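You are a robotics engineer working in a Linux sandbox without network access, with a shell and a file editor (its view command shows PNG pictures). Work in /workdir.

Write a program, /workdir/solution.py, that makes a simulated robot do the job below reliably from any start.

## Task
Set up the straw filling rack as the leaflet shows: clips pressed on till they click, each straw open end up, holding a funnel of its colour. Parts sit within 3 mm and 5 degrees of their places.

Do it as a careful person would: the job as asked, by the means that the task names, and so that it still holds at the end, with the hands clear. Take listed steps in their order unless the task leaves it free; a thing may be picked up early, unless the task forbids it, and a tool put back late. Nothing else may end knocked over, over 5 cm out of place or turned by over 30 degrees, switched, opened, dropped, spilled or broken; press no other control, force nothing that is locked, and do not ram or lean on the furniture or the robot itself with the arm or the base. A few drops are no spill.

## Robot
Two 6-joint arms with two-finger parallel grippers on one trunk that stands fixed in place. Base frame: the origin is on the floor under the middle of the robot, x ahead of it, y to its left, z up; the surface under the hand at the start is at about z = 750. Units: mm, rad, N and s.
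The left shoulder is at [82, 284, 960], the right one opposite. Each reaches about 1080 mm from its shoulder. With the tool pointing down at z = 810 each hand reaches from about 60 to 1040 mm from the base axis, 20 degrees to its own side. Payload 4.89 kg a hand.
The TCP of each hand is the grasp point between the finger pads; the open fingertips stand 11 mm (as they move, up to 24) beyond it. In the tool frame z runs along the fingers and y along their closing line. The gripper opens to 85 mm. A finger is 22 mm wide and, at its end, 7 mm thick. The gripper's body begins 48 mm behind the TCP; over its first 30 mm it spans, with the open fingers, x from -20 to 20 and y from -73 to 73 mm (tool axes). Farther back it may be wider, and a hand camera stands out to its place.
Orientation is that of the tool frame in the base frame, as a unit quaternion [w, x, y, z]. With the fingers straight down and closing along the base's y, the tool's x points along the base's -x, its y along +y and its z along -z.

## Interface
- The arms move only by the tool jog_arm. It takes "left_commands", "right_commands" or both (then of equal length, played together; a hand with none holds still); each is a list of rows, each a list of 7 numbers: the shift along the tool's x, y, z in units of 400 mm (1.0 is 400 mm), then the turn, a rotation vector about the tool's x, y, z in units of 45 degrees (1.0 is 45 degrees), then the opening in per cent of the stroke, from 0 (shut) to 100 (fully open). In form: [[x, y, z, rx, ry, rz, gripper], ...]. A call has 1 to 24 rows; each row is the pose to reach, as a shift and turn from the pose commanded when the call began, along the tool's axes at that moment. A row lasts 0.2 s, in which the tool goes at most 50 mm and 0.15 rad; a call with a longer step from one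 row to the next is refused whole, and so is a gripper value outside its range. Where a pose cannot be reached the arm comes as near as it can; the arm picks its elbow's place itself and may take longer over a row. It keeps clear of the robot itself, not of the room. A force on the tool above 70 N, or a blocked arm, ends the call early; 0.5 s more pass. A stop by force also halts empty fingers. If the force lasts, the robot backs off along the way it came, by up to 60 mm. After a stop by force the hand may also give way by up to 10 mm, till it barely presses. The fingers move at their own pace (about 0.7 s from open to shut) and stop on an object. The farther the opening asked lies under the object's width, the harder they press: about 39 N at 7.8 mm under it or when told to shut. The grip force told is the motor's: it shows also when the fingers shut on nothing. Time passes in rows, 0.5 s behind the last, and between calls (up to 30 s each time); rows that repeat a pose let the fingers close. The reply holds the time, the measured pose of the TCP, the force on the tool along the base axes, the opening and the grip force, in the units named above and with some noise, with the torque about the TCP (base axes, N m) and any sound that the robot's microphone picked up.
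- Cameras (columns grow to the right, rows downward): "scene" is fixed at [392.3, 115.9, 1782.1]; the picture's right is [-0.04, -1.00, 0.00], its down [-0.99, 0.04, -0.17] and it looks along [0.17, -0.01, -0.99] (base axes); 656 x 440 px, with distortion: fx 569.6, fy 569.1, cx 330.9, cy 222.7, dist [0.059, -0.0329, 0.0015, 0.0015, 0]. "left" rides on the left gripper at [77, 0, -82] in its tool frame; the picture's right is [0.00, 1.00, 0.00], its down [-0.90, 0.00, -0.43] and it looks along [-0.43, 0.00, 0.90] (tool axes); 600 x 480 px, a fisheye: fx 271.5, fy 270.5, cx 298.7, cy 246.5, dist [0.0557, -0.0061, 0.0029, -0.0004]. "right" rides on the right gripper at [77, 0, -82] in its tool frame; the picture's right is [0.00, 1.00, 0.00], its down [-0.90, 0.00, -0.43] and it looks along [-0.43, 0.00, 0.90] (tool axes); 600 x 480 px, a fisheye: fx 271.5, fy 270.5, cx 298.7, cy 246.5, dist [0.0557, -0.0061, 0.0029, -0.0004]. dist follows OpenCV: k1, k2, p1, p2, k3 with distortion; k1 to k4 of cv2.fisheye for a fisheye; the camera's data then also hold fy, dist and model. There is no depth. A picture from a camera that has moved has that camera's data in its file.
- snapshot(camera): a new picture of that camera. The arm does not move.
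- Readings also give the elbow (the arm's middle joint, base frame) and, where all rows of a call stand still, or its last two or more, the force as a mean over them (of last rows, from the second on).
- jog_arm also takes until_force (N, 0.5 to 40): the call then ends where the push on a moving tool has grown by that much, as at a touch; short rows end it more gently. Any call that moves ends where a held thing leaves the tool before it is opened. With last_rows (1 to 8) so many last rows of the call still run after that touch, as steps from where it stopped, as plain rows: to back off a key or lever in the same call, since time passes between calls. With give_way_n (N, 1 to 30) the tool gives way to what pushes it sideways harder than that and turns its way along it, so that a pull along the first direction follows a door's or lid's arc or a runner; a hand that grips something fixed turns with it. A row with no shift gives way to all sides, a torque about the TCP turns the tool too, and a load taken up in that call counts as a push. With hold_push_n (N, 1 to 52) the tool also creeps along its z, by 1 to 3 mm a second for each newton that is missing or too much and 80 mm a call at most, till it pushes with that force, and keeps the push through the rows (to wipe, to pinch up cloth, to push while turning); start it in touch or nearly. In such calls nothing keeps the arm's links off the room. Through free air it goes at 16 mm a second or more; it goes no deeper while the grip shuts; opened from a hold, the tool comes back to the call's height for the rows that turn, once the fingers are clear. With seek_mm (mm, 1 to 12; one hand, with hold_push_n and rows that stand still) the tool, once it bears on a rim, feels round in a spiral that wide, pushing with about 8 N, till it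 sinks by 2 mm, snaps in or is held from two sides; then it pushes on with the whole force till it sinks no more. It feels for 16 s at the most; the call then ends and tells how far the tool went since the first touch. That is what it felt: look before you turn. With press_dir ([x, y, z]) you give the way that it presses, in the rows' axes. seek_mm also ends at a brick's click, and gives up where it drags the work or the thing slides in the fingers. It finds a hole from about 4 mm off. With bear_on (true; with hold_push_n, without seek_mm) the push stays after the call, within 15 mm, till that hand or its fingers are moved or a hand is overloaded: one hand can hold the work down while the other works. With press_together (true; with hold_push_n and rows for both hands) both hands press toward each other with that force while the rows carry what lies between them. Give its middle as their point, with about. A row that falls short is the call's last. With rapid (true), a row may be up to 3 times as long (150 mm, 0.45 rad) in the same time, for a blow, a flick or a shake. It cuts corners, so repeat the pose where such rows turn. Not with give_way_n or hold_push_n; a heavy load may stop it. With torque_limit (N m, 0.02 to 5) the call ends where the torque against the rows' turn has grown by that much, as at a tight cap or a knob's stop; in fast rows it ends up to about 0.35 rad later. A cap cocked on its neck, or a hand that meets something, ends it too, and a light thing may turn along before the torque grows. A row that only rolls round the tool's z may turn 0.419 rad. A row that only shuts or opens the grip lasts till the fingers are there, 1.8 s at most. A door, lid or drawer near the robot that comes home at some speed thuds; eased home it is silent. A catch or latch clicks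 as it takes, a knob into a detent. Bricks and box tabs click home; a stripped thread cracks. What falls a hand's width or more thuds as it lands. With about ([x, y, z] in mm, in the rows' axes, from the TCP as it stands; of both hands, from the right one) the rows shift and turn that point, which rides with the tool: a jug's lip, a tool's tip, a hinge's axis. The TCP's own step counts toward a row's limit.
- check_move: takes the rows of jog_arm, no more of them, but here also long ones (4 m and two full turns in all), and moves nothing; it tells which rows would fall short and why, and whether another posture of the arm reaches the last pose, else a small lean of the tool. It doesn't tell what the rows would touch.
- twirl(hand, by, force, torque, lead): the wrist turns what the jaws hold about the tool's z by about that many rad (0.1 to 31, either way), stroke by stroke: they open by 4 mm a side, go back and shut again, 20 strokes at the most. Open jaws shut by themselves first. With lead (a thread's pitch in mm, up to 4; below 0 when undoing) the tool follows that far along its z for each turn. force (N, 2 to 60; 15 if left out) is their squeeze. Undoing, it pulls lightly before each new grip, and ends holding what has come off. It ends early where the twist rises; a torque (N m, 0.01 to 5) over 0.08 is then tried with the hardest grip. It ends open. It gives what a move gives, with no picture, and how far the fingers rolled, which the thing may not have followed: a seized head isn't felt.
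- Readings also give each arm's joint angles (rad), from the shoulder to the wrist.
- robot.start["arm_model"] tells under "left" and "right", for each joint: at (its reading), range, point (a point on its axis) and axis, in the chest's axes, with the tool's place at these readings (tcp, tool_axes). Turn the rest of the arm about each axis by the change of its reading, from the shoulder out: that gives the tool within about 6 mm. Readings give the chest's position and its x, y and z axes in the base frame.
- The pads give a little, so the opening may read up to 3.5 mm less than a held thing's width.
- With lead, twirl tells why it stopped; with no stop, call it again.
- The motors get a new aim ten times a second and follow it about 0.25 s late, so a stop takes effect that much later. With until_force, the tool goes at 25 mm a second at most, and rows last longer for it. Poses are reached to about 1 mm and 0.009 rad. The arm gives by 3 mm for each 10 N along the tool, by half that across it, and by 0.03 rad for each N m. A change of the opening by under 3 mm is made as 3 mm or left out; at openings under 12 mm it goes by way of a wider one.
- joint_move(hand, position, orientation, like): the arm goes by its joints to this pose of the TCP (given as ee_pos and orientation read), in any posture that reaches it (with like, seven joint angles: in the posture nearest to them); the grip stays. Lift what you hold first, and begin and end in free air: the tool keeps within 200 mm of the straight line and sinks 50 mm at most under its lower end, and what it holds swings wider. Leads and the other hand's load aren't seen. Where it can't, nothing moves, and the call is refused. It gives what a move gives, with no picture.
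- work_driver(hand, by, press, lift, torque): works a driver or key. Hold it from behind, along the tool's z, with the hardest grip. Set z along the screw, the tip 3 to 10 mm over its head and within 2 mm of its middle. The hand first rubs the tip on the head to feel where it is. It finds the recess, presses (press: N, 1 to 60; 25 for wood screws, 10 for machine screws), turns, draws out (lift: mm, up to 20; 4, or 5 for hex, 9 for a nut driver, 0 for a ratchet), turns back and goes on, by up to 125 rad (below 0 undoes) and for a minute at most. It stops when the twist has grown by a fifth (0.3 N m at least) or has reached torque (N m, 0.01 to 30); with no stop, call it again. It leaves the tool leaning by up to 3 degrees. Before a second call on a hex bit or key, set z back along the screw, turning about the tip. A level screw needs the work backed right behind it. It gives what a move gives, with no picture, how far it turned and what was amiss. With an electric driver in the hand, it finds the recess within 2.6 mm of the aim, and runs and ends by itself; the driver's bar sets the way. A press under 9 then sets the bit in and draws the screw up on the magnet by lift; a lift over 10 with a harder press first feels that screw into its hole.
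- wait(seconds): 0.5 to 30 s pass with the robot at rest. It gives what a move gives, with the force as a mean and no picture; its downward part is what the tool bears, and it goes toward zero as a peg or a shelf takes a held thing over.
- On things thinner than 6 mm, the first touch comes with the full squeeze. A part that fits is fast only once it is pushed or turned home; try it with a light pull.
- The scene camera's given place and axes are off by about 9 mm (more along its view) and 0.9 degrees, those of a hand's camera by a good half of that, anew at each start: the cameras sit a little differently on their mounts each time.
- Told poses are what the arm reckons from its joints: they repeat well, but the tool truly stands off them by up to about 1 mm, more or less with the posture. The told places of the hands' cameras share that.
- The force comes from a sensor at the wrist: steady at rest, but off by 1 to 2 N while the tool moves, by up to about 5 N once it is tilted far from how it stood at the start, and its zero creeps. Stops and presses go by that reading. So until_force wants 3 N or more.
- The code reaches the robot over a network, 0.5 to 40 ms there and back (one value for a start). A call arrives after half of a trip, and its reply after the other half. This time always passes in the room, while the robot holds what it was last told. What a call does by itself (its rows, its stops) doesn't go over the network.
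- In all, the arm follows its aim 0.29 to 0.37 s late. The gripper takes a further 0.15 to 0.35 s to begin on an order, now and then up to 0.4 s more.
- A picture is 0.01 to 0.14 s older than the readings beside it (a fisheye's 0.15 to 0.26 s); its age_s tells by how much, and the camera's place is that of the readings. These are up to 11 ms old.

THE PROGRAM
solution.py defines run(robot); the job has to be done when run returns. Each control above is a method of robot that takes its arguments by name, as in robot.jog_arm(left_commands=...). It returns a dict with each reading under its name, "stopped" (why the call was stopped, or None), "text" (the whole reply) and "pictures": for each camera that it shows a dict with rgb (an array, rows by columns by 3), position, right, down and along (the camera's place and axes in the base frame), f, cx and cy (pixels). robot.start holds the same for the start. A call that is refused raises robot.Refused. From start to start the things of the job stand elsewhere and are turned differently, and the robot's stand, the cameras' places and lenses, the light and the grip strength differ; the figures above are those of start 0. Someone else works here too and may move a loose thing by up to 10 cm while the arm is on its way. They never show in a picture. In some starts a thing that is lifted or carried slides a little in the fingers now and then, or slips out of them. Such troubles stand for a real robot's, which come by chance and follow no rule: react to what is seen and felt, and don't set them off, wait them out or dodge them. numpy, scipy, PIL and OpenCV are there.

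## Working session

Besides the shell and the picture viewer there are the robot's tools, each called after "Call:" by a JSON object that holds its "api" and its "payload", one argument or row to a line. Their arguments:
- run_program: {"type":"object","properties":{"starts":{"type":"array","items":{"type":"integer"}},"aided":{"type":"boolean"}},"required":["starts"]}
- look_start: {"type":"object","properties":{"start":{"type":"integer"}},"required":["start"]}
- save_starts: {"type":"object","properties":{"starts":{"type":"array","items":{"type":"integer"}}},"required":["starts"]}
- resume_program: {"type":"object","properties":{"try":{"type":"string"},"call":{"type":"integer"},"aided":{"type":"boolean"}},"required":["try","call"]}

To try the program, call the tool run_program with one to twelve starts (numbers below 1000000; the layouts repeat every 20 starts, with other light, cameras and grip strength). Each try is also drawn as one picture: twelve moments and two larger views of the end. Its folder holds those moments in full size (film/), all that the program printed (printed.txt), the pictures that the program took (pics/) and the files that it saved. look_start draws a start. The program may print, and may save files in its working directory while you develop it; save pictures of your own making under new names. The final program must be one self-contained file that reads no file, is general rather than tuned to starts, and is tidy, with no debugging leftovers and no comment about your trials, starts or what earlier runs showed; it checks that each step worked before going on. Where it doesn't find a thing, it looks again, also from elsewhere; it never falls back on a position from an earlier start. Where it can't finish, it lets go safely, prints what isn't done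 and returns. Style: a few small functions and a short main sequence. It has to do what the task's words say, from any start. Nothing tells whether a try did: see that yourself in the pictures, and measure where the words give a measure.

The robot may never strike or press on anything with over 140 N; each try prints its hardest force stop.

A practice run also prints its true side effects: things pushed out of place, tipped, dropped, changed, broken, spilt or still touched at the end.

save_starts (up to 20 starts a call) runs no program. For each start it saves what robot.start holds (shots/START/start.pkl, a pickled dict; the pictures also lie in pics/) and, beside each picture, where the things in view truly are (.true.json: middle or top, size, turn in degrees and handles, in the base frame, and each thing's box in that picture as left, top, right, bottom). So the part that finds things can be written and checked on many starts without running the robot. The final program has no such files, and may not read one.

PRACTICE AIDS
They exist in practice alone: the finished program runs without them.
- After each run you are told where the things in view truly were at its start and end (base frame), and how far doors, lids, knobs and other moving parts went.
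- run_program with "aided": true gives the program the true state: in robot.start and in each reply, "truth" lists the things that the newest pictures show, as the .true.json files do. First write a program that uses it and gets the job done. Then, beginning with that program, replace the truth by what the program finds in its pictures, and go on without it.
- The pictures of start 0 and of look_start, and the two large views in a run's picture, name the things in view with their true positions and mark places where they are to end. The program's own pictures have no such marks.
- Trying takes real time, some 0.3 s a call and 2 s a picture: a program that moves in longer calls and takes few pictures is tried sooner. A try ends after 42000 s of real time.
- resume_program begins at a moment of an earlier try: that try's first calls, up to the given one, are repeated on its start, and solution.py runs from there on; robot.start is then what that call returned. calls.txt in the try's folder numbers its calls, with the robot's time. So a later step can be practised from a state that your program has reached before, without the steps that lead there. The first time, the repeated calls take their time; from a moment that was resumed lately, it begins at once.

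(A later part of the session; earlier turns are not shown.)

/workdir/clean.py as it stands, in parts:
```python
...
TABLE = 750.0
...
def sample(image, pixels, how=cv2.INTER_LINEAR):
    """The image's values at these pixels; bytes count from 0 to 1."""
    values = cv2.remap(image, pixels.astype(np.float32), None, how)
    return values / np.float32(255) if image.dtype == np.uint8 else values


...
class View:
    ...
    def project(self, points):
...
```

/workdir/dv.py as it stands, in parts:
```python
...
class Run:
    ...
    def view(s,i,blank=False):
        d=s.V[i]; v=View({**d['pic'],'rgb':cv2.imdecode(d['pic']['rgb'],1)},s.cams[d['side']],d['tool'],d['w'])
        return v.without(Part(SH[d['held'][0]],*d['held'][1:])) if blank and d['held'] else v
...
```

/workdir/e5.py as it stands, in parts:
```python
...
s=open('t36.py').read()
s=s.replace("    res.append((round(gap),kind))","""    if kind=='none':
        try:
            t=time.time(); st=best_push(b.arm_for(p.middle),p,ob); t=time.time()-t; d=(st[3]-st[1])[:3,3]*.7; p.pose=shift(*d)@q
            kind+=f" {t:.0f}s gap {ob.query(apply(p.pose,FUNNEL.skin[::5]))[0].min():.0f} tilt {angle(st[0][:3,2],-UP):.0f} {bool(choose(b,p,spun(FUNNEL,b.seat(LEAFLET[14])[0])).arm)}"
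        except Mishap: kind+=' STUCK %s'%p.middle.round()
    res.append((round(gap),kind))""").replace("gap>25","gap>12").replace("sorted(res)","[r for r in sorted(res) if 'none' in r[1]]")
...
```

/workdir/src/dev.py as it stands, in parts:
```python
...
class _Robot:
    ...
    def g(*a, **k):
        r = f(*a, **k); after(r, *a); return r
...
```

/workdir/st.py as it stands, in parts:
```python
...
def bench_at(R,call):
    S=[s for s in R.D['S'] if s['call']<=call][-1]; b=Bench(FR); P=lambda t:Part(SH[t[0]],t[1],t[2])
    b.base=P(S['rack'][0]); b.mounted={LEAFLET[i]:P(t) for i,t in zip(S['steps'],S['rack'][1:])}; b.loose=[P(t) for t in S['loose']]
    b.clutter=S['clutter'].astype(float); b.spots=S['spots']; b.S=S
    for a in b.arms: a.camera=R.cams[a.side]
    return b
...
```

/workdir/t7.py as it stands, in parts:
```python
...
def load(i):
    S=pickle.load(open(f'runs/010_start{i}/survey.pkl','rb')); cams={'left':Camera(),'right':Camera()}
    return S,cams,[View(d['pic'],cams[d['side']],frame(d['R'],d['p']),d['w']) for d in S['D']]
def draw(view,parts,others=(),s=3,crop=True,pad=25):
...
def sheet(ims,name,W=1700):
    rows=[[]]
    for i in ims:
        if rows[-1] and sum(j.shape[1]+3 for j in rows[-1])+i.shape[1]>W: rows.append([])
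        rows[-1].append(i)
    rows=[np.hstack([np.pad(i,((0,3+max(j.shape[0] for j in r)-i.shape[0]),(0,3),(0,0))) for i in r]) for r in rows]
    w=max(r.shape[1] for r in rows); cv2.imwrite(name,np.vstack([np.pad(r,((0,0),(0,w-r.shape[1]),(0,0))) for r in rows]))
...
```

```bash
cd /workdir && cat src/dev.py && cat st.py lg.py sm.py sub.py && ls runs | tail -12 && ls runs/022* | head -60
```

```text
# ================= development instrumentation =================
import pickle as _pk, time as _tm, traceback as _tb, sys as _sys
np.set_printoptions(precision=2, suppress=True, linewidth=200)
_L = open("log.txt", "w"); _V = []; _S = []; _F = []; _N = [0]; _T0 = _tm.time(); _B = []; _TR = [None]
def log(*a): print(f"[{_N[0]} {_tm.time()-_T0:.0f}s]", *a, file=_L, flush=True)
def desc(p): return f"{p.colour} {p.shape.name} {p.middle.round(2)} yaw {np.degrees(np.arctan2(p.pose[1,0],p.pose[0,0])):.2f} tilt {angle(p.pose[:3,2],UP):.2f}"
def six(T): return np.r_[T[:3,3], rotvec(T)]
_DROP = {}
_ARMED = [None]; _STEP = [None]; _DROPPED = set(); _FAILED = set(); _RNG = None
class _Robot:
    def __init__(s, r): s.r = r; s.start = r.start; s.Refused = r.Refused
    def __getattr__(s, n):
        def call(**k):
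            _N[0] += 1
            key = next((a for a in k if "commands" in a), None); drop = _ARMED[0] is not None and key and len(k) == 1
            if drop:
                i = int(_ARMED[0] * (len(k[key]) - 1)); _ARMED[0] = None
                k[key] = k[key][:i] + [row[:6] + [min(100, row[6] + 22)] for row in (k[key][i:] + k[key][-1:] * 3)[:3]]
            r = getattr(s.r, n)(**k)
            if drop: r = {**r, "stopped": "injected", "text": r["text"] + "\nINJECTED left the tool"}
            if r.get("truth"): _TR[0] = r["truth"]
            if n != "snapshot":
                side = "left" if "left_commands" in k else "right"
                extra = [l for l in r["text"].split("\n") if not l.startswith(("left", "right", "time", "chest")) and l.strip()]
                if len(k) > 1 or r["stopped"] or extra: log("  jog", side, {a: b for a, b in k.items() if "commands" not in a and a != "press_dir"}, "t", r["time"], r[side+"_ee_pos"], "F", r[side+"_ft_force"], "M", r[side+"_torque"], "w", r[side+"_grip_width"], r[side+"_gripper_force"], " / ".join(extra)[:330])
            return r
        return call
_look = Arm.look
def look(self):
    v = _look(self); v.lens["n"] = len(_V); _V.append(dict(pic={**v.lens, "rgb": cv2.imencode(".png", v.lens["rgb"])[1]}, side=self.side, tool=v.tool, w=v.opening, call=_N[0], truth=_TR[0], held=self.held and (self.held.shape.name, self.held.colour, self.held.pose))); return v
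Arm.look = look
_fit = fit

_measure = measure
def measure(part, views, others): return fit(part, views, None, others, _f=lambda p, v, s, o: _measure(p, v, o))
_mh = measure_hold
def measure_hold(arm, doubt=0):
    g = arm.gripped; r = _mh(arm, doubt)
    if g is not arm.gripped: log("SLID", arm.held, six(shift(z=-15) @ arm.gripped @ inv(g) @ shift(z=15)))
    return r
def fit(part, views, slack, others=(), *a, _f=_fit, **k):
    fr = _sys._getframe(1 if _f is _fit else 2); who = fr.f_code.co_name; before = part.pose
    r = _f(part, views, slack, others, *a, **k); part.share = r
    if who not in ("find", "measure", "slid"):
        if who == "measure_hold": who += f"_{crosswise_share(part, views[0]) * 100:.0f}"
        piv = k.get("pivot"); piv = shift(*apply(before, part.shape.middle)) if piv is None else piv
        log(f" fit#{len(_F)}", who, [v.lens["n"] for v in views], f"{r:.2f}", desc(part), "d", six(inv(piv) @ part.pose @ inv(before) @ piv))
        _F.append(dict(shape=part.shape.name, colour=part.colour, before=before, pose=part.pose, views=[v.lens["n"] for v in views], slack=slack, k={a: b for a, b in k.items() if a != "camera"}, others=[(o.shape.name, o.colour, o.pose) for o in others if o is not part], who=who))
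    return r
def _wrap(name, after):
    f = globals()[name]
    def g(*a, **k):
        r = f(*a, **k); after(r, *a); return r
    globals()[name] = g
_pick = pick
def pick(b, part, p):
    log("PLAN", f"{p.arm.side} {desc(part)} cost {p.cost:.2f} w {p.width} tip {apply(p.grip, Z*fingertip(p.width)).round()} lean {np.degrees(np.arctan2(p.grip[2,0], -p.grip[2,2])):.0f} tilts {[round(angle((q@p.grip)[:3,2],-UP)) for q in (p.start,p.goal)]}")
    _pick(b, part, p)
    if _DROP and _RNG.random() < _DROP.get(part.shape.name, 0) and _STEP[0] not in _DROPPED:
        _DROPPED.add(_STEP[0]); _ARMED[0] = _RNG.uniform(0.1, 1)
_wrap("mark_contrast", lambda r, p, *a: log("MARK", p, f"tilt {angle(p.pose[:3,2],UP):.0f}", round(float(r), 2)))
_fetch = fetch; _PUSHED = []
def fetch(b, step, whim):
    for p in b.loose:
        if "push" in _DROP and not _PUSHED and p.shape is FUNNEL is step.shape and not p.stands:
            _PUSHED.append(1); push_clear(b, p); raise Mishap("PUSHED " + desc(p))
    return _fetch(b, step, whim)
_complete = complete
def complete(b, step):
    _STEP[0] = step
    if _DROP and step.shape is FUNNEL and not any(s.shape is STRAW and s.x == step.x for s in b.mounted) or step in _FAILED: return True
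    if _complete(b, step): return True
    log("MISHAP GIVEUP"); _FAILED.add(step); free_hands(b, step); return bool(_DROP) and step.shape in (CLIP, STRAW, FUNNEL)
_wrap("slide_in", lambda h, arm, *a: log("SLIDE left", round(h, 2)))
_wrap("misplacement", lambda r, b, s, p: log("PLACED", s, s.x, np.round(r, 2), six(inv(b.base.pose @ shift(s.x, 0, s.z)) @ p.pose)[:3]))
_stock = Bench.take_stock
def take_stock(self, views):
    _stock(self, views)
    _S.append(dict(views=[v.lens["n"] for v in views], rack=[(p.shape.name, p.colour, p.pose) for p in self.rack], steps=[LEAFLET.index(s) for s in self.mounted], loose=[(p.shape.name, p.colour, p.pose) for p in self.loose], clutter=self.clutter.astype(np.float16), spots=self.spots, call=_N[0]))
    for p in self.loose: log("STOCK", desc(p), round(getattr(p, "share", 0), 2))
Bench.take_stock = take_stock
_binit = Bench.__init__
def binit(self, r): _binit(self, r); _B.append(self)
Bench.__init__ = binit
_minit = Mishap.__init__
def minit(self, *a): _minit(self, *a); log("MISHAP", *a)
Mishap.__init__ = minit
_run = run
def run(robot):
    global _RNG
    _RNG = np.random.default_rng(int(abs(sum(robot.start["left_ee_pos"])) * 10))
    try: _run(_Robot(robot))
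    except Exception: log(_tb.format_exc()); print(_tb.format_exc().splitlines()[-1])
    import resource; log("END", resource.getrusage(resource.RUSAGE_SELF).ru_maxrss // 1000, "MB")
    for i in range(0, len(_V), 60): _pk.dump(_V[i:i + 60], open(f"views{i:04d}.pkl", "wb"))
    _pk.dump(dict(V=[], F=_F, S=_S, cams={a.side: (a.camera.error, a.camera.wood) for a in _B[0].arms}, clutter=_B[0].clutter.astype(np.float32)), open("dev.pkl", "wb"))
from t21 import *
def bench_at(R,call):
    S=[s for s in R.D['S'] if s['call']<=call][-1]; b=Bench(FR); P=lambda t:Part(SH[t[0]],t[1],t[2])
    b.base=P(S['rack'][0]); b.mounted={LEAFLET[i]:P(t) for i,t in zip(S['steps'],S['rack'][1:])}; b.loose=[P(t) for t in S['loose']]
    b.clutter=S['clutter'].astype(float); b.spots=S['spots']; b.S=S
    for a in b.arms: a.camera=R.cams[a.side]
    return b
def pst(a,T):
    p=Posture(a,T); return f"p {T[:3,3].round()} z {T[:3,2].round(2)} camup {T[2,0]:.1f} ok {p.possible} spare {p.spare:.0f} roll {p.roll:.0f} wrist {p.joints[6].round()} knuckle {p.joints[7].round()} end {p.joints[0].round()}"
import sys,re,glob
d=sorted(glob.glob(f'runs/{int(sys.argv[1].split("_")[0]):03d}_start{sys.argv[1].split("_")[1] if "_" in sys.argv[1] else "*"}'))
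a,b=(list(map(int,sys.argv[2].split('-')))+[10**9])[:2] if len(sys.argv)>2 else (0,10**9)
pat=sys.argv[3] if len(sys.argv)>3 else '.'
for dd in d:
  if len(d)>1: print('==',dd)
  for l in open(dd+'/log.txt'):
    m=re.match(r'\[(\d+) \d+s\]',l)
    if not m or not a<=int(m[1])<=b or not re.search(pat,l): continue
    l=re.sub(r'(left|right) joints allow.*?\]( / )?','',l.strip())
    if re.search(r'jog \w+ \{\} .* w [\d.]+ [\d.]+ *$',l): continue
    l=re.sub(r'stopped in row (\d+) \(\w+ hand\): the force on the tool changed by as much as was asked.*?(/|$)',r'TOUCH\1 ',l)
    l=re.sub(r' M \[.*?\]','',l); l=re.sub(r' t [\d.]+','',l); l=re.sub(r' \d+s\]',']',l,count=1)
    l=l.replace("'until_force': ",'u').replace('white ','').replace('measure_','').replace(', ',',').replace('jog left','L').replace('jog right','R')
    print(re.sub(r' +',' ',l).replace('[ ','[')[:330])
# one line per try: hops / worst placement / low shares / mishaps
import sys,glob,re
for d in sorted(glob.glob(f'runs/{int(sys.argv[1]):03d}_start*')):
    out=[];n=0;low=[]
    for l in open(d+'/log.txt'):
        c=l.split()[0][1:]
        if 'SLIDE' in l: n+=1
        m=re.search(r'PLACED \w+ (?:well |guide )?(\w+) \S+ \[ *([\d.]+) +([\d.]+)',l)
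        if m: out.append(f"{m[1][0].upper()}{float(m[2]):.1f}/{float(m[3]):.0f}"+(f"x{n}" if n>1 else '')); n=0
        if 'SLID ' in l: out.append('{'+c+re.sub(' +',' ',l.split('SLID')[1].strip())+'}')
        if 'MISHAP' in l: out.append(f"<{c}:{l.split('MISHAP')[1].strip()[:60]}>")
        m=re.search(r'fit#(\d+) (\w+) \[.*?\] ([\d.]+) \w+ (?:well |guide )?(\w+)',l)
        if m and float(m[3])<float(sys.argv[2] if len(sys.argv)>2 else .45): low.append(f"#{m[1]}{m[2].replace('measure_','')[:5]}-{m[4]}{m[3][1:]}")
    print(d[5:],' '.join(out),'\n   LOW',' '.join(low))
def sub(p,*pairs):
    p='/workdir/src/'+p+'.py'; s=open(p).read()
    for a,b in pairs:
        assert s.count(a)==1,(p,a,s.count(a)); s=s.replace(a,b)
    open(p,'w').write(s)
def between(p,a,b,new):
    p='/workdir/src/'+p+'.py'; s=open(p).read(); assert s.count(a)==1,(a,s.count(a))
    i=s.index(a); j=s.index(b,i+1) if b else len(s); open(p,'w').write(s[:i]+new+s[j:])
020_start36
020_start41
021_start42
021_start43
021_start44
021_start45
021_start55
022_start29
022_start33
022_start37
022_start39
022_start46
runs/022_start29:
calls.txt
dev.pkl
film
film.png
log.txt
pics
printed.txt
solution.py
views0000.pkl
views0060.pkl
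views0120.pkl
views0180.pkl
views0240.pkl
views0300.pkl
views0360.pkl
views0420.pkl
views0480.pkl
views0540.pkl
views0600.pkl

runs/022_start33:
calls.txt
dev.pkl
film
film.png
log.txt
pics
printed.txt
solution.py
views0000.pkl
views0060.pkl
views0120.pkl
views0180.pkl
views0240.pkl
views0300.pkl
views0360.pkl
views0420.pkl

runs/022_start37:
calls.txt
dev.pkl
film
film.png
log.txt
pics
printed.txt
solution.py
views0000.pkl
views0060.pkl
views0120.pkl
views0180.pkl
views0240.pkl
views0300.pkl

runs/022_start39:
calls.txt
dev.pkl
film
film.png
```

```bash
cd /workdir && cat dv.py t33.py t39.py t27.py t38.py
```

```text
import pickle,sys,glob
exec(''.join(open(f'/workdir/src/{n}.py').read() for n in ('a_shapes','b_vision','c_arm','d_bench','e_job')))
np.set_printoptions(precision=2,suppress=True,linewidth=170)
SH={s.name:s for s in (BASE,BAR,PLATE,UPRIGHT,CLIP,STRAW,FUNNEL)}
class Run:
    def __init__(s,name):
        n,_,st=name.partition('_'); s.dir=glob.glob(f'/workdir/runs/{int(n):03d}_start{st or "*"}')[0]
        s.D=pickle.load(open(s.dir+'/dev.pkl','rb')); s.cams={}; s.F=s.D['F']; s.V=s.D['V']+sum((pickle.load(open(f,'rb')) for f in sorted(glob.glob(s.dir+'/views*.pkl'))),[])
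        for k,(e,w) in s.D['cams'].items(): c=s.cams[k]=Camera(); c.error,c.wood=e,w
    def view(s,i,blank=False):
        d=s.V[i]; v=View({**d['pic'],'rgb':cv2.imdecode(d['pic']['rgb'],1)},s.cams[d['side']],d['tool'],d['w'])
        return v.without(Part(SH[d['held'][0]],*d['held'][1:])) if blank and d['held'] else v
    def fit(s,j):
        f=s.F[j]; return Part(SH[f['shape']],f['colour'],f['pose']),[s.view(i,'hold' not in f['who']) for i in f['views']],[Part(SH[n],c,T) for n,c,T in f['others']],f
def desc(p): return f"{p.colour} {p.shape.name} {p.middle.round(2)} yaw {np.degrees(np.arctan2(p.pose[1,0],p.pose[0,0])):.2f} tilt {angle(p.pose[:3,2],UP):.2f}"
def draw(view,parts,others=(),s=3,crop=True,pad=20,marks=True):
    im=cv2.resize(view.lens['rgb'][...,::-1],None,fx=s,fy=s,interpolation=cv2.INTER_CUBIC); U=[]
    cs,_=cv2.findContours((cv2.resize(view.clear,None,fx=s,fy=s)>127).astype(np.uint8),cv2.RETR_LIST,1)
    if marks: cv2.drawContours(im,cs,-1,(255,255,0),1)
    for p in parts:
        o=[x for x in others if x is not p]
        u=view.project(visible_edges(p,view,o)[0]); U.append(view.project(apply(p.pose,p.shape.skin[::9])))
        for col,uu in (((255,0,255),u),((0,255,0),find_edges(p,view,o,1.5)[2])) if marks else ():
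            for a in uu: cv2.circle(im,tuple(((a+.5)*s-.5).round().astype(int).tolist()),1,col,-1)
    if crop:
        U=np.concatenate(U); a=(np.clip(U.min(0)-pad,0,[560,440])*s).astype(int); b=(np.clip(U.max(0)+pad,40,600)*s).astype(int); im=im[a[1]:b[1],a[0]:b[0]]
    return np.ascontiguousarray(im[::-1,::-1])
def sheet(ims,name='/workdir/v/a.png',W=1600):
    rows=[[]]
    for i in ims:
        if rows[-1] and sum(j.shape[1]+3 for j in rows[-1])+i.shape[1]>W: rows.append([])
        rows[-1].append(i)
    rows=[np.hstack([np.pad(i,((0,3+max(j.shape[0] for j in r)-i.shape[0]),(0,3),(0,0))) for i in r]) for r in rows]
    w=max(r.shape[1] for r in rows); cv2.imwrite(name,np.vstack([np.pad(r,((0,0),(0,w-r.shape[1]),(0,0))) for r in rows]))
if __name__=='__main__':
    R=Run(sys.argv[1]); sc=float(sys.argv[2]); ims=[]
    for a in sys.argv[3:]:
        if a[0]=='v': ims.append(draw(R.view(int(a[1:])),[],s=sc,crop=False,marks=False)); continue
        p,vs,o,f=R.fit(int(a.strip('r'))); ims+=[draw(v,[p],o,s=sc,marks='r' not in a) for v in vs]
    sheet(ims)
from dv import *
ims=[]
for a in sys.argv[2:]:
    if '_' in a: R=Run(a); continue
    p,vs,o,f=R.fit(int(a.strip('rb')))
    if 'b' in a: p.pose=f['before']
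    ims+=[draw(v,[p],o,s=float(sys.argv[1]),marks='r' not in a) for v in vs]
sheet(ims,W=1500)
from st import *
R=Run(sys.argv[1]); call=int(sys.argv[2]); b=bench_at(R,call)
H=np.zeros((236,341)); idx=((b.clutter[:,:2]-AREA[0])/4+.5).astype(int); np.maximum.at(H,tuple(idx.T),b.clutter[:,2]-750)
im=cv2.applyColorMap(np.clip(H*.85,0,255).astype(np.uint8),cv2.COLORMAP_TURBO)
for p in b.parts:
    i=((apply(p.pose,p.shape.skin)[:,:2]-AREA[0])/4+.5).astype(int); im[tuple(i.T)]=255
ims=[cv2.resize(im[::-1,::-1],None,fx=2,fy=2,interpolation=0)]
ims+=[draw(R.view(b.S['views'][int(i)]),[],s=1,crop=False,marks=False) for i in sys.argv[3:]]
print([(R.V[i]['side'][0],R.V[i]['tool'][:2,3].round().tolist()) for i in b.S['views']])
sheet(ims,W=1300)
from st import *
R=Run(sys.argv[1]); b=bench_at(R,int(sys.argv[2])); xy=list(map(float,sys.argv[3:5]))
P=np.r_[xy,770]; vs=sorted(b.S['views'],key=lambda i:norm(R.V[i]['tool'][:2,3]-xy))[:3]; ims=[]
for i in vs:
    v=R.view(i); im=draw(v,b.loose,b.parts,s=3,crop=False)[::-1,::-1]; u=(v.project(P)*3).astype(int); ims.append(np.pad(im,((200,200),(200,200),(0,0)))[u[1]:u[1]+400,u[0]:u[0]+400][::-1,::-1])
H=np.zeros((100,100)); q=b.obstacles(None).data; q=q[np.argsort(q[:,2])]; k=((q[:,:2]-xy)/4+50).astype(int); m=((k>=0)&(k<100)).all(1); H[tuple(k[m].T)]=q[m,2]-750
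ims.append(cv2.resize(cv2.applyColorMap(np.clip(np.sqrt(np.maximum(H,0))*16,0,255).astype(np.uint8),cv2.COLORMAP_TURBO),None,fx=4,fy=4,interpolation=0)[::-1,::-1]); sheet(ims,W=1700)
from st import *
import time
R=Run(sys.argv[1]); b=bench_at(R,R.D['S'][0]['call'])
for step in LEAFLET:
    seats=spun(step.shape,b.seat(step)[0]); part=[p for p in b.loose if p.shape is step.shape and p.colour==step.colour][0]
    if step.x in (0,132,95):
      for rest in [*step.shape.rests[1:],*step.shape.flips[-1:]]:
        T=turn(z=float(sys.argv[2]))@frame(rest[:3,:3],0*Z); part.pose=shift(430,-300,750-apply(T,step.shape.corners)[:,2].min())@T; t=time.time(); ob=b.obstacles(part)
        p=choose(b,part,seats,ob); out=pdesc(p)
        if not p.arm:
            p=choose(b,part,resting_places(b,step,part),ob); out='VIA '+str(pdesc(p))+(' at %s'%p.goal[:3,3].round() if p.arm else '')
        print(step,'tilt %.0f'%angle(T[:3,2],UP),out,'%.0fs'%(time.time()-t),flush=True)
    b.loose.remove(part); part.pose=b.seat(step)[0]; b.mounted[step]=part
```

```bash
cd /workdir && python3 lg.py 22_33 995-1030 | cut -c1-420; echo; grep -n "^\[1007\|^\[1006\|^\[1005" runs/022_start33/log.txt | cut -c1-900; sed -n '1000,1012p' runs/022_start33/calls.txt | cut -c1-400; cat runs/022_start33/printed.txt | tail -20
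```

```text
[996] fit#211 track_base [312,311,308,307,314,313,315] 0.99 base [517.06 144.05 761.65] yaw -14.94 tilt 0.00 d [-0.31 -0.93 0.87 -0. 0. 0.02]
[996] STOCK yellow funnel [682.31 394.63 761.84] yaw 89.63 tilt 68.13 0.85
[996] STOCK green funnel [518.18 -210.97 771.93] yaw 31.19 tilt 0.17 0.95
[996] STOCK green funnel [886.75 -261.44 771.96] yaw 94.59 tilt 0.50 0.92
[1000] fit#212 track_base [321,322] 1.00 base [517.11 144.76 761.09] yaw -14.94 tilt 0.00 d [0.05 0.71 -0.56 0. 0. -0. ]
[1000] fit#213 mounted [321,322] 1.00 yellow straw [536.04 139.22 855.56] yaw -14.94 tilt 0.36 d [-0.09 -0.24 0. -0.42 -0.04 0. ]
[1000] fit#214 mounted [321,322] 0.01 yellow funnel [537.53 139.76 930.81] yaw -15.01 tilt 4.17 d [0.99 0.56 0.42 -2.77 3.12 -0. ]
[1000] PLACED yellow funnel 19.0 [1.26 0. ] [1.21 -0.37 -0. ]
[1006] fit#215 track_base [323,324] 0.99 base [516.66 143.89 760.65] yaw -15.00 tilt 0.00 d [-0.45 -0.87 -0.44 0. 0. -0.06]
[1006] fit#216 mounted [323,324] 0.91 yellow straw [535.7 138.37 855. ] yaw -15.00 tilt 0.59 d [0.11 0.03 -0.12 0.47 0.23 -0. ]
[1006] PLAN left yellow funnel [682.31 394.63 761.84] yaw 89.63 tilt 68.13 cost 2.98 w 32 tip [3. 0. 32.] lean -24 tilts [44,24]
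[1007] L {} [707.4,415.4,858.8] F [0.7,-0.1,0.0] w 85.1 0.0 the left forearm leant on something,up to 68 N / stops so far: 1 / stopped in row 16 (left hand): the arm was blocked (forearm on something outside); the commanded pose is now the measured one
[1007] MISHAP the left arm was stopped on its way
[1008] L {} [446.2,61.0,1085.9] F [0.0,-0.6,-0.4] w 85.1 0.2 stops so far: 1
[1010] L {} [761.1,85.1,1095.7] F [0.1,-0.7,-0.6] w 85.1 0.1 stops so far: 1
[1012] L {} [819.4,332.9,1073.7] F [0.0,-0.5,-0.7] w 85.1 0.1 stops so far: 1
[1014] L {} [753.5,320.2,1087.1] F [0.2,-0.7,-0.1] w 85.1 0.1 stops so far: 1
[1015] L {} [742.4,318.0,1088.8] F [-0.5,-0.3,0.3] w 85.1 0.0 stops so far: 1
[1017] L {} [578.1,323.4,1088.5] F [-0.3,-0.3,-0.4] w 85.1 0.1 stops so far: 1
[1018] L {} [578.2,323.4,1088.4] F [-0.2,-0.2,-0.5] w 85.1 0.0 stops so far: 1
[1020] L {} [568.8,199.5,1084.3] F [-0.9,-0.2,-0.5] w 85.1 0.0 stops so far: 1
[1021] L {} [568.2,186.1,1083.6] F [-0.8,-0.3,-0.8] w 85.1 0.0 stops so far: 1
[1023] L {} [401.0,291.7,1060.4] F [0.4,-0.5,-0.6] w 85.1 0.0 stops so far: 1
[1024] L {} [401.0,291.7,1060.4] F [0.1,-0.8,-0.8] w 85.1 0.0 stops so far: 1
[1026] L {} [360.1,429.9,1159.9] F [0.1,-0.6,0.3] w 85.1 0.0 stops so far: 1
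[1027] R {} [406.2,-42.1,1062.3] F [-0.1,1.0,-0.8] w 84.8 0.1 stops so far: 1
[1029] R {} [758.1,-95.6,1084.5] F [-0.4,0.9,-0.7] w 84.8 0.1 stops so far: 1

456:[1006 2710s]  fit#215 track_base [323, 324] 0.99 white base [516.66 143.89 760.65] yaw -15.00 tilt 0.00 d [-0.45 -0.87 -0.44  0.    0.   -0.06]
457:[1006 2710s]  fit#216 measure_mounted [323, 324] 0.91 yellow straw [535.7  138.37 855.  ] yaw -15.00 tilt 0.59 d [ 0.11  0.03 -0.12  0.47  0.23 -0.  ]
458:[1006 2710s] PLAN left yellow funnel [682.31 394.63 761.84] yaw 89.63 tilt 68.13 cost 2.98 w 32 tip [ 3.  0. 32.] lean -24 tilts [44, 24]
459:[1007 2713s]   jog left {} t 2355.2 [707.4, 415.4, 858.8] F [0.7, -0.1, 0.0] M [0.02, 0.1, -0.1] w 85.1 0.0 the left forearm leant on something, up to 68 N / stops so far: 1 / stopped in row 16 (left hand): the arm was blocked (forearm on something outside); the commanded pose is now the measured one
460:[1007 2713s] MISHAP the left arm was stopped on its way
1000 2336.6 s snapshot
1001 2343.0 s jog_arm
1002 2343.8 s jog_arm
1003 2347.7 s jog_arm
1004 2347.8 s snapshot
1005 2350.4 s jog_arm
1006 2350.4 s snapshot
1007 2355.2 s jog_arm
1008 2359.7 s jog_arm
1009 2359.8 s snapshot
1010 2363.3 s jog_arm
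1011 2363.4 s snapshot
1012 2366.8 s jog_arm
the blue well bar slipped out of the fingers
the white upright slipped out of the fingers
the blue clip slipped out of the fingers
the blue clip has to be laid down and gripped anew
the yellow funnel slipped out of the fingers
the yellow funnel has to be laid down and gripped anew
the left arm was stopped on its way
the left arm was stopped on its way
the left arm was stopped on its way
the left arm was stopped on its way
the left arm was stopped on its way
The rack is set up.
```

```bash
cd /workdir && python3 lg.py 22_29 1190-1215 | cut -c1-420; grep -n "^\[1204" runs/022_start29/log.txt | cut -c1-900; cat t21.py; python3 -c "
import pickle;s=pickle.load(open('shots/0/start.pkl','rb'));import pprint;pprint.pprint(s['arm_model'],width=200)"
```

```text
[1199] fit#200 inspect [446,447,448,449] 0.60 blue clip [563.14 301.41 759.95] yaw 63.80 tilt 0.01 d [-0.12 -0.03 0.09 0.5 -0.21 -0.01]
[1199] MARK blue clip tilt 0 0.17
[1199] MARK blue clip tilt 90 0.32
[1199] MARK blue clip tilt 90 0.08
[1199] MARK blue clip tilt 180 0.02
[1199] fit#201 inspect [446,447,448,449] 0.61 blue clip [563.31 301.77 759.55] yaw 39.78 tilt 88.96 d [0.17 0.36 -0.4 0.73 -0.86 -0.13]
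[1203] fit#202 track_base [450,451] 1.00 base [461.56 -4.15 760.85] yaw -2.49 tilt 0.00 d [0.47 0.75 0.15 0. -0. -0.03]
[1203] fit#203 mounted [450,451] 0.87 upright [593.23 -9.97 819.42] yaw -2.57 tilt 0.10 d [-0.23 0.01 0.72 0.13 -0.09 0.12]
[1203] PLAN left blue clip [563.31 301.77 759.55] yaw 39.78 tilt 88.96 cost 13.70 w 34.4 tip [-2. 0. 11.] lean -36 tilts [53,36]
[1204] L {} [647.1,335.7,917.0] F [1.8,-1.3,1.1] w 84.8 0.1 the left forearm leant on something,up to 74 N / stops so far: 1 / stopped in row 16 (left hand): the arm was blocked (forearm on something outside); the commanded pose is now the measured one
[1204] MISHAP the left arm was stopped on its way
[1204] MISHAP GIVEUP
[1205] L {} [646.8,324.2,924.1] F [1.4,-1.3,1.1] w 84.8 0.0 the left forearm leant on something,up to 51 N / hardest press of base,trunk or arm so far: 39 N / stops so far: 2 / stopped in row 3 (left hand): the arm was blocked; the commanded pose is now the measured one
[1205] MISHAP the left arm was stopped on its way
[1206] L {} [405.8,48.8,1055.1] F [-0.1,-0.3,0.4] w 84.8 0.0 hardest press of base,trunk or arm so far: 39 N / stops so far: 2
[1207] L {} [405.8,48.9,1055.1] F [0.1,-0.3,0.4] w 84.8 0.0 hardest press of base,trunk or arm so far: 39 N / stops so far: 2
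[1209] L {} [785.4,100.5,1066.1] F [0.4,-0.1,0.6] w 84.8 0.1 hardest press of base,trunk or arm so far: 39 N / stops so far: 2
[1211] L {} [808.4,306.4,1092.1] F [-0.2,-0.2,0.6] w 84.8 0.1 hardest press of base,trunk or arm so far: 39 N / stops so far: 2
[1213] L {} [769.5,359.6,1080.7] F [0.5,-0.9,1.0] w 84.8 0.1 hardest press of base,trunk or arm so far: 39 N / stops so far: 2
[1214] L {} [769.5,359.5,1080.6] F [0.6,-0.9,1.2] w 84.8 0.1 hardest press of base,trunk or arm so far: 39 N / stops so far: 2
587:[1204 3867s]   jog left {} t 3296.0 [647.1, 335.7, 917.0] F [1.8, -1.3, 1.1] M [0.16, 0.12, -0.22] w 84.8 0.1 the left forearm leant on something, up to 74 N / stops so far: 1 / stopped in row 16 (left hand): the arm was blocked (forearm on something outside); the commanded pose is now the measured one
588:[1204 3867s] MISHAP the left arm was stopped on its way
589:[1204 3867s] MISHAP GIVEUP
from dv import *
import time,resource
class FR:
    start={f'{s}_{k}':v for s,y in (('left',430),('right',-430)) for k,v in dict(orientation=[0,0,1,0],ee_pos=[360,y,1160],grip_width=85,gripper_force=0,ft_force=[0,0,0]).items()}
def pdesc(p): return p.arm and f"{p.arm.side} cost {p.cost:.2f} w {p.width} tip {apply(p.grip, Z*fingertip(p.width)).round()} lean {np.degrees(np.arctan2(p.grip[2,0], -p.grip[2,2])):.0f} tilts {[round(angle((q@p.grip)[:3,2],-UP)) for q in (p.start,p.goal)]} goal tilt {angle(p.goal[:3,2],UP):.0f}"
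if __name__=='__main__':
    R=Run('16_22'); b=Bench(FR); b.base=R.fit(1)[0]; t=time.time()
    b.take_stock([R.view(i) for i in range(22)]); print(time.time()-t,len(b.loose),resource.getrusage(0).ru_maxrss//1000)
    for step in LEAFLET:
        t=time.time(); seats=spun(step.shape,b.seat(step)[0])
        pl=[(choose(b,p,seats),p) for p in b.loose if p.shape is step.shape and p.colour==step.colour]; p,part=min(pl,key=lambda a:a[0].cost)
        print(step,pdesc(p),'%.0fs'%(time.time()-t))
        if step.x in (0,132,95):
          for rest in [*step.shape.rests[1:],*step.shape.flips[1:]]:
            T=turn(z=35)@frame(rest[:3,:3],0*Z); q=Part(step.shape,step.colour,shift(480,-250,750-apply(T,step.shape.corners)[:,2].min())@T); t=time.time()
            p=choose(b,q,seats); print('    tilt %.0f'%angle(T[:3,2],UP),pdesc(p) or 'VIA '+str(pdesc(choose(b,q,resting_places(b,q)))),'%.0fs'%(time.time()-t))
        b.loose.remove(part); part.pose=b.seat(step)[0]; b.mounted[step]=part
    print(b.free_spot(part))
{'left': {'at': [-0.1604, 0.16982, 0.0, 1.63433, 1.80397, 1.57045, -0.16057],
          'axis': [[0.0, 0.0, -1.0], [-0.1597, 0.9872, 0.0], [0.0, 0.0, 0.0], [-0.1597, 0.9872, 0.0], [0.1597, -0.9872, 0.0], [0.9872, 0.1597, -0.0001], [0.0001, 0.0004, 1.0]],
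          'point': [[60.0, 420.0, 0.0], [82.0, 283.8, 0.0], [82.0, 283.8, 0.0], [132.0, 424.6, 418.9], [508.5, 485.5, 328.3], [528.8, 360.1, 328.3], [627.5, 376.1, 228.3]],
          'range': [[-2.96706, 2.96706], [-1.65806, 1.95477], [0.0, 0.0], [0.03491, 2.86234], [-1.15192, 4.76475], [-2.96706, 2.96706], [-3.05433, 3.05433]],
          'slides': [False, False, False, False, False, False, False],
          'tcp': [627.5, 376.0, 86.2],
          'tool_axes': [[-1.0, 0.0001, 0.0001], [0.0001, 1.0, -0.0004], [-0.0001, -0.0004, -1.0]]},
 'right': {'at': [0.11205, 0.16563, 0.0, 1.58092, 1.7476, 1.56992, 0.1138],
           'axis': [[0.0, 0.0, 1.0], [-0.1118, 0.9937, 0.0], [0.0, 0.0, 0.0], [-0.1118, 0.9937, 0.0], [0.1118, -0.9937, 0.0], [-0.9937, -0.1118, -0.0009], [0.0008, 0.001, -1.0]],
           'point': [[60.0, -420.0, 0.0], [44.6, -282.9, 0.0], [44.6, -282.9, 0.0], [128.9, -405.2, 419.2], [512.4, -362.1, 350.6], [498.2, -235.9, 350.6], [597.7, -224.6, 250.7]],
           'range': [[-2.96706, 2.96706], [-1.65806, 1.95477], [0.0, 0.0], [0.03491, 2.86234], [-1.15192, 4.76475], [-2.96706, 2.96706], [-3.05433, 3.05433]],
           'slides': [False, False, False, False, False, False, False],
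           'tcp': [597.8, -224.5, 108.6],
           'tool_axes': [[-1.0, 0.0019, -0.0008], [0.0019, 1.0, 0.001], [0.0008, 0.001, -1.0]]}}
```

```bash
cd /workdir && ls runs/022_start33/film runs/022_start29/film; cat > t40.py <<'E'
from st import *
R=Run(sys.argv[1]); call=int(sys.argv[2]); b=bench_at(R,call)
ims=[]
for i in b.S['views']:
    if R.V[i]['side']=='left' and R.V[i]['tool'][1,3]>250: ims.append(draw(R.view(i),[],s=1,crop=False,marks=False)); print(i,R.V[i]['tool'][:3,3])
sheet(ims,W=1300)
E
python3 t40.py 22_33 1006
```

```text
runs/022_start29/film:
00_0s.png
01_58s.png
02_207s.png
03_370s.png
04_621s.png
05_1184s.png
06_1483s.png
07_2045s.png
08_2542s.png
09_3151s.png
10_4297s.png
11_4590s.png

runs/022_start33/film:
00_0s.png
01_64s.png
02_156s.png
03_248s.png
04_418s.png
05_672s.png
06_1050s.png
07_1417s.png
08_1761s.png
09_2058s.png
10_2550s.png
11_3084s.png
309 [ 770.   318.9 1089.6]
310 [ 751.4  363.4 1088.8]
311 [ 617.5  327.1 1074.2]
313 [ 432.6  291.8 1065.1]
```

View /workdir/v/a.png

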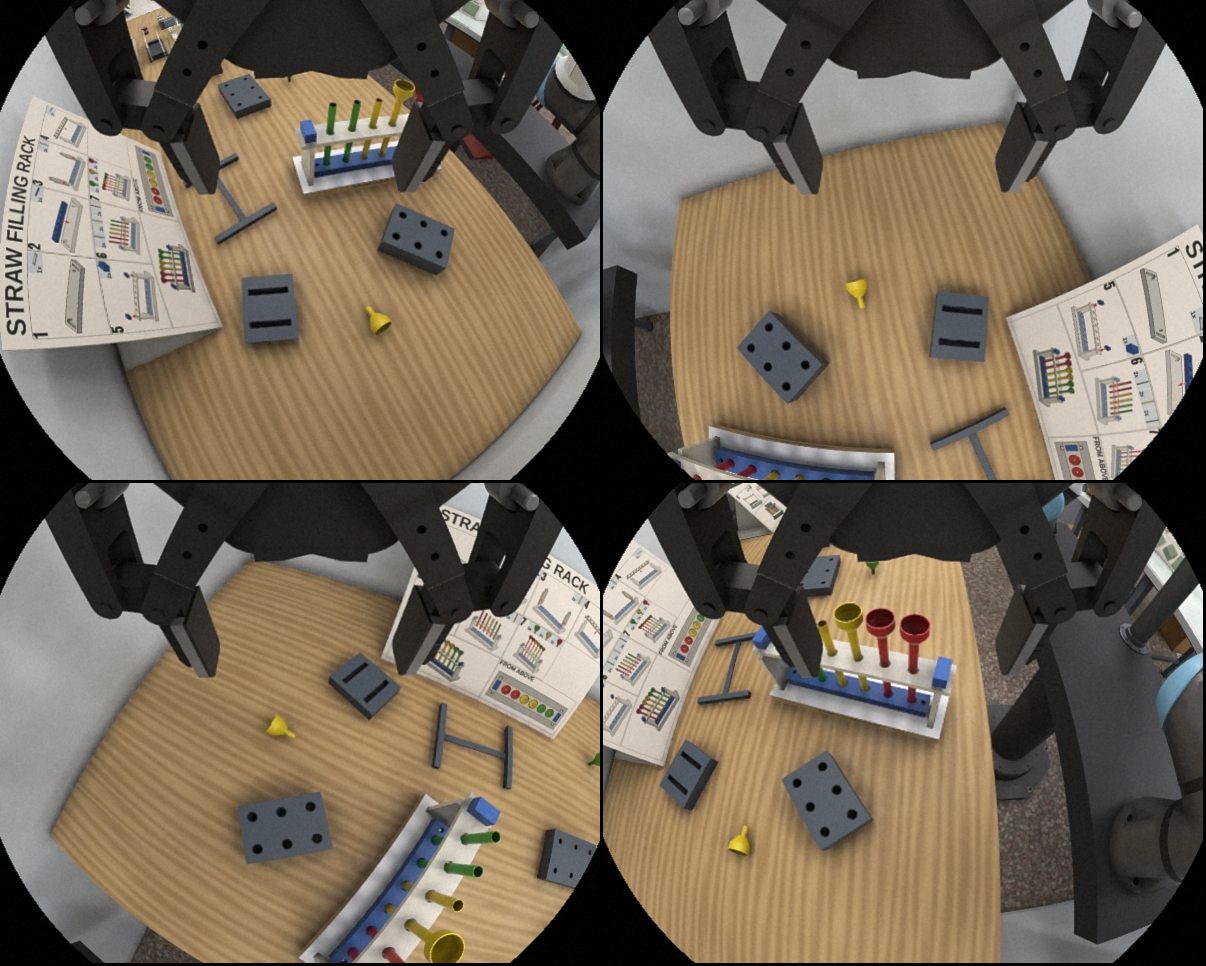

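View /workdir/runs/022_start33/film.png

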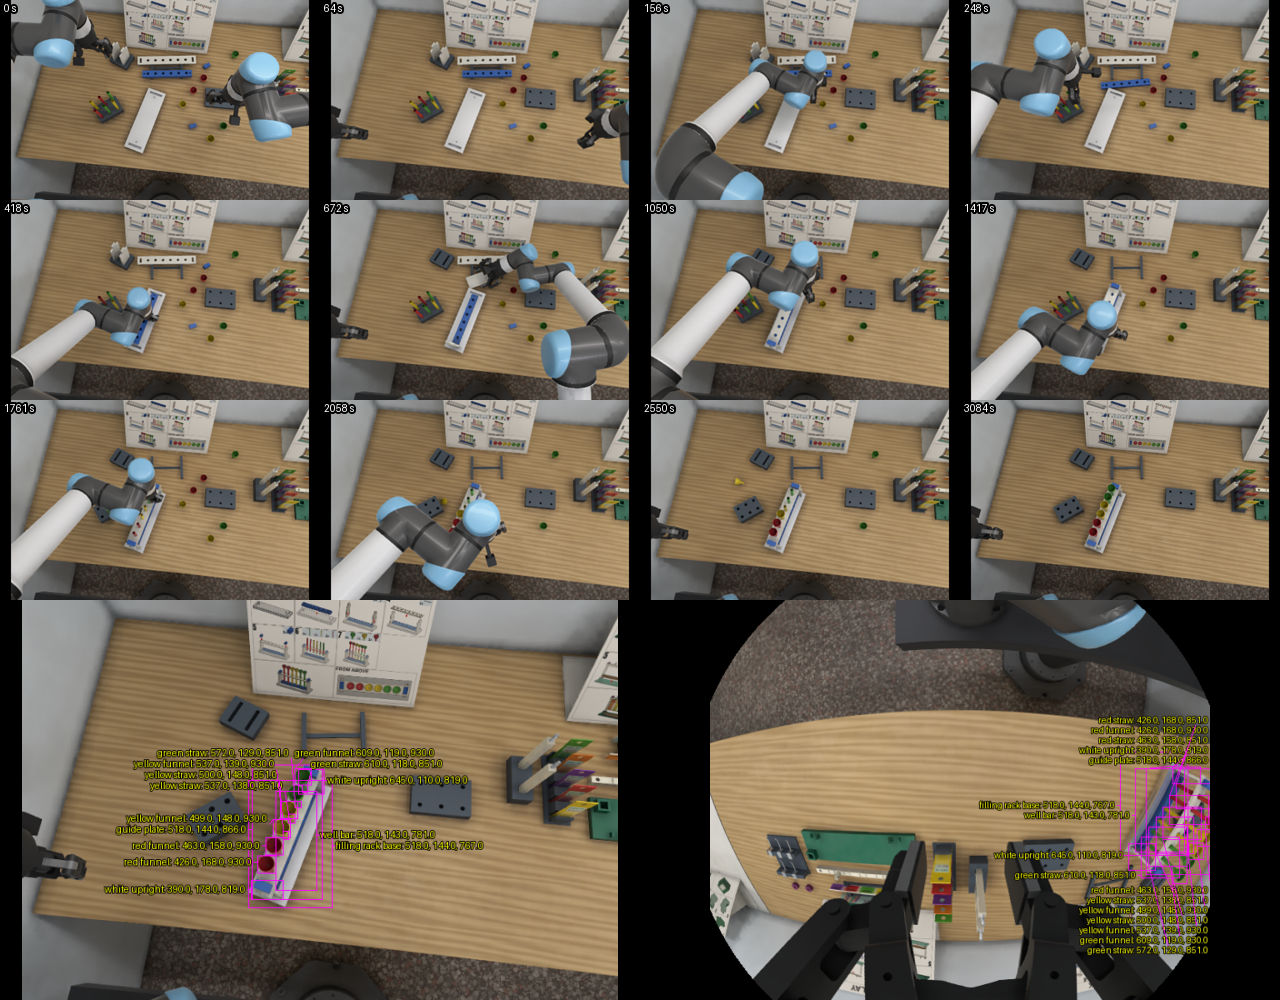

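```bash
cd /workdir && cat > t41.py <<'E'
from st import *
ims=[]
for d in sorted(glob.glob('runs/019*')+glob.glob('runs/02*')):
    n=d[5:8]+'_'+d.split('start')[1]
    try: R=Run(n)
    except Exception as e: print(n,e); continue
    S=R.D['S'][0]; views=[R.view(i) for i in S['views'][:14]]
    x,y=np.meshgrid(np.arange(100,1400,8.),np.arange(-1100,1100,8.),indexing='ij'); g=np.stack([x,y,np.full_like(x,TABLE)],-1).astype(np.float32)
    wood=sum(sample(v.colours['wood'],v.project(g)) for v in views); seen=sum(sample(v.clear,v.project(g)) for v in views)
    top=ndimage.binary_opening(wood>np.maximum(1.5,0.5*seen),iterations=3); lab=ndimage.label(top)[0]; top=lab==np.bincount(lab[top]).argmax()
    r=cv2.minAreaRect(g[top][:,:2]); c=cv2.boxPoints(r); print(n,c.round().tolist(),flush=True)
    im=np.dstack([np.clip(seen*25,0,255),wood/np.maximum(seen,1)*255,top*200]).astype(np.uint8)
    cv2.polylines(im,[((c-[100,-1100])/8)[:,::-1].astype(np.int32)],True,(255,255,255)); ims.append(im[::-1,::-1])
sheet(ims,W=1400)
E
python3 t41.py
```

```text
019_28 [Errno 2] No such file or directory: '/workdir/runs/019_start28/dev.pkl'
019_30 [Errno 2] No such file or directory: '/workdir/runs/019_start30/dev.pkl'
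019_31 [Errno 2] No such file or directory: '/workdir/runs/019_start31/dev.pkl'
019_34 [Errno 2] No such file or directory: '/workdir/runs/019_start34/dev.pkl'
020_27 [Errno 2] No such file or directory: '/workdir/runs/020_start27/dev.pkl'
020_32 [Errno 2] No such file or directory: '/workdir/runs/020_start32/dev.pkl'
020_35 [Errno 2] No such file or directory: '/workdir/runs/020_start35/dev.pkl'
020_36 [Errno 2] No such file or directory: '/workdir/runs/020_start36/dev.pkl'
020_41 [Errno 2] No such file or directory: '/workdir/runs/020_start41/dev.pkl'Traceback (most recent call last):
  File "/workdir/t41.py", line 11, in <module>
    r=cv2.minAreaRect(g[top][:,:2]); c=cv2.boxPoints(r); print(n,c.round().tolist(),flush=True)
cv2.error: OpenCV(4.12.0) /io/opencv/modules/imgproc/src/convhull.cpp:143: error: (-215:Assertion failed) total >= 0 && (depth == CV_32F || depth == CV_32S) in function 'convexHull'
```

View /workdir/v/a.png

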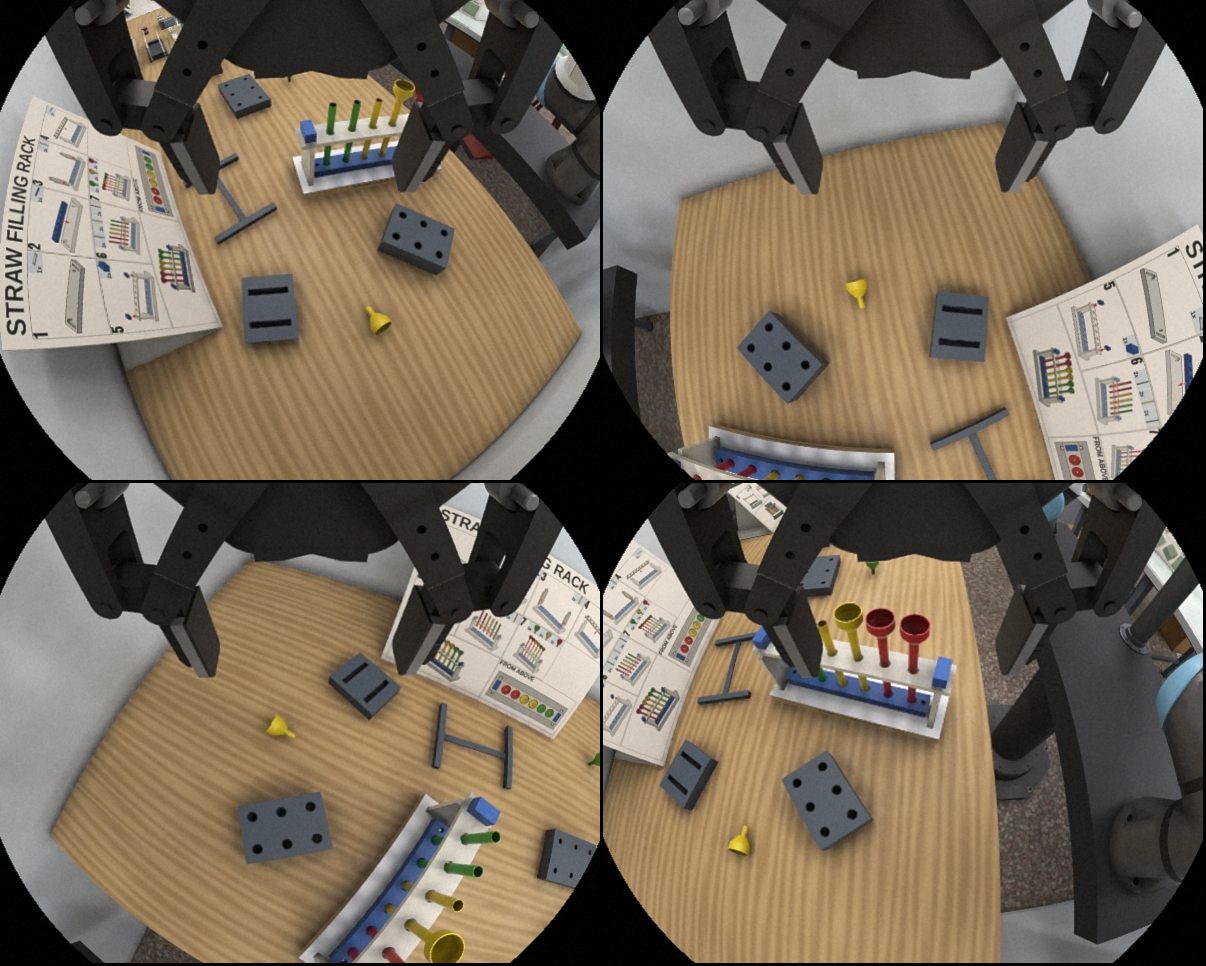

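```bash
cd /workdir && sed -i 's/cv2.minAreaRect(g\[top\]\[:,:2\])/cv2.minAreaRect(g[top,:2])/' t41.py && python3 t41.py | grep -v Errno
```

```text
021_42 [[348.0, -1020.0], [1140.0, -1020.0], [1140.0, 700.0], [348.0, 700.0]]
021_43 [[244.0, -948.0], [1036.0, -948.0], [1036.0, 596.0], [244.0, 596.0]]
021_44 [[196.0, -932.0], [988.0, -932.0], [988.0, 804.0], [196.0, 804.0]]
021_45 [[300.0, -988.0], [1084.0, -988.0], [1084.0, 652.0], [300.0, 652.0]]
021_55 [[348.0, -996.0], [1140.0, -996.0], [1140.0, 748.0], [348.0, 748.0]]
022_29 [[244.0, -956.0], [1036.0, -956.0], [1036.0, 652.0], [244.0, 652.0]]
022_33 [[300.0, -996.0], [1092.0, -996.0], [1092.0, 700.0], [300.0, 700.0]]
022_37 [[396.0, -1060.0], [1188.0, -1060.0], [1188.0, 652.0], [396.0, 652.0]]
022_39 [[348.0, -1052.0], [1140.0, -1052.0], [1140.0, 700.0], [348.0, 700.0]]
022_46 [[348.0, -1060.0], [1140.0, -1060.0], [1140.0, 700.0], [348.0, 700.0]]
```

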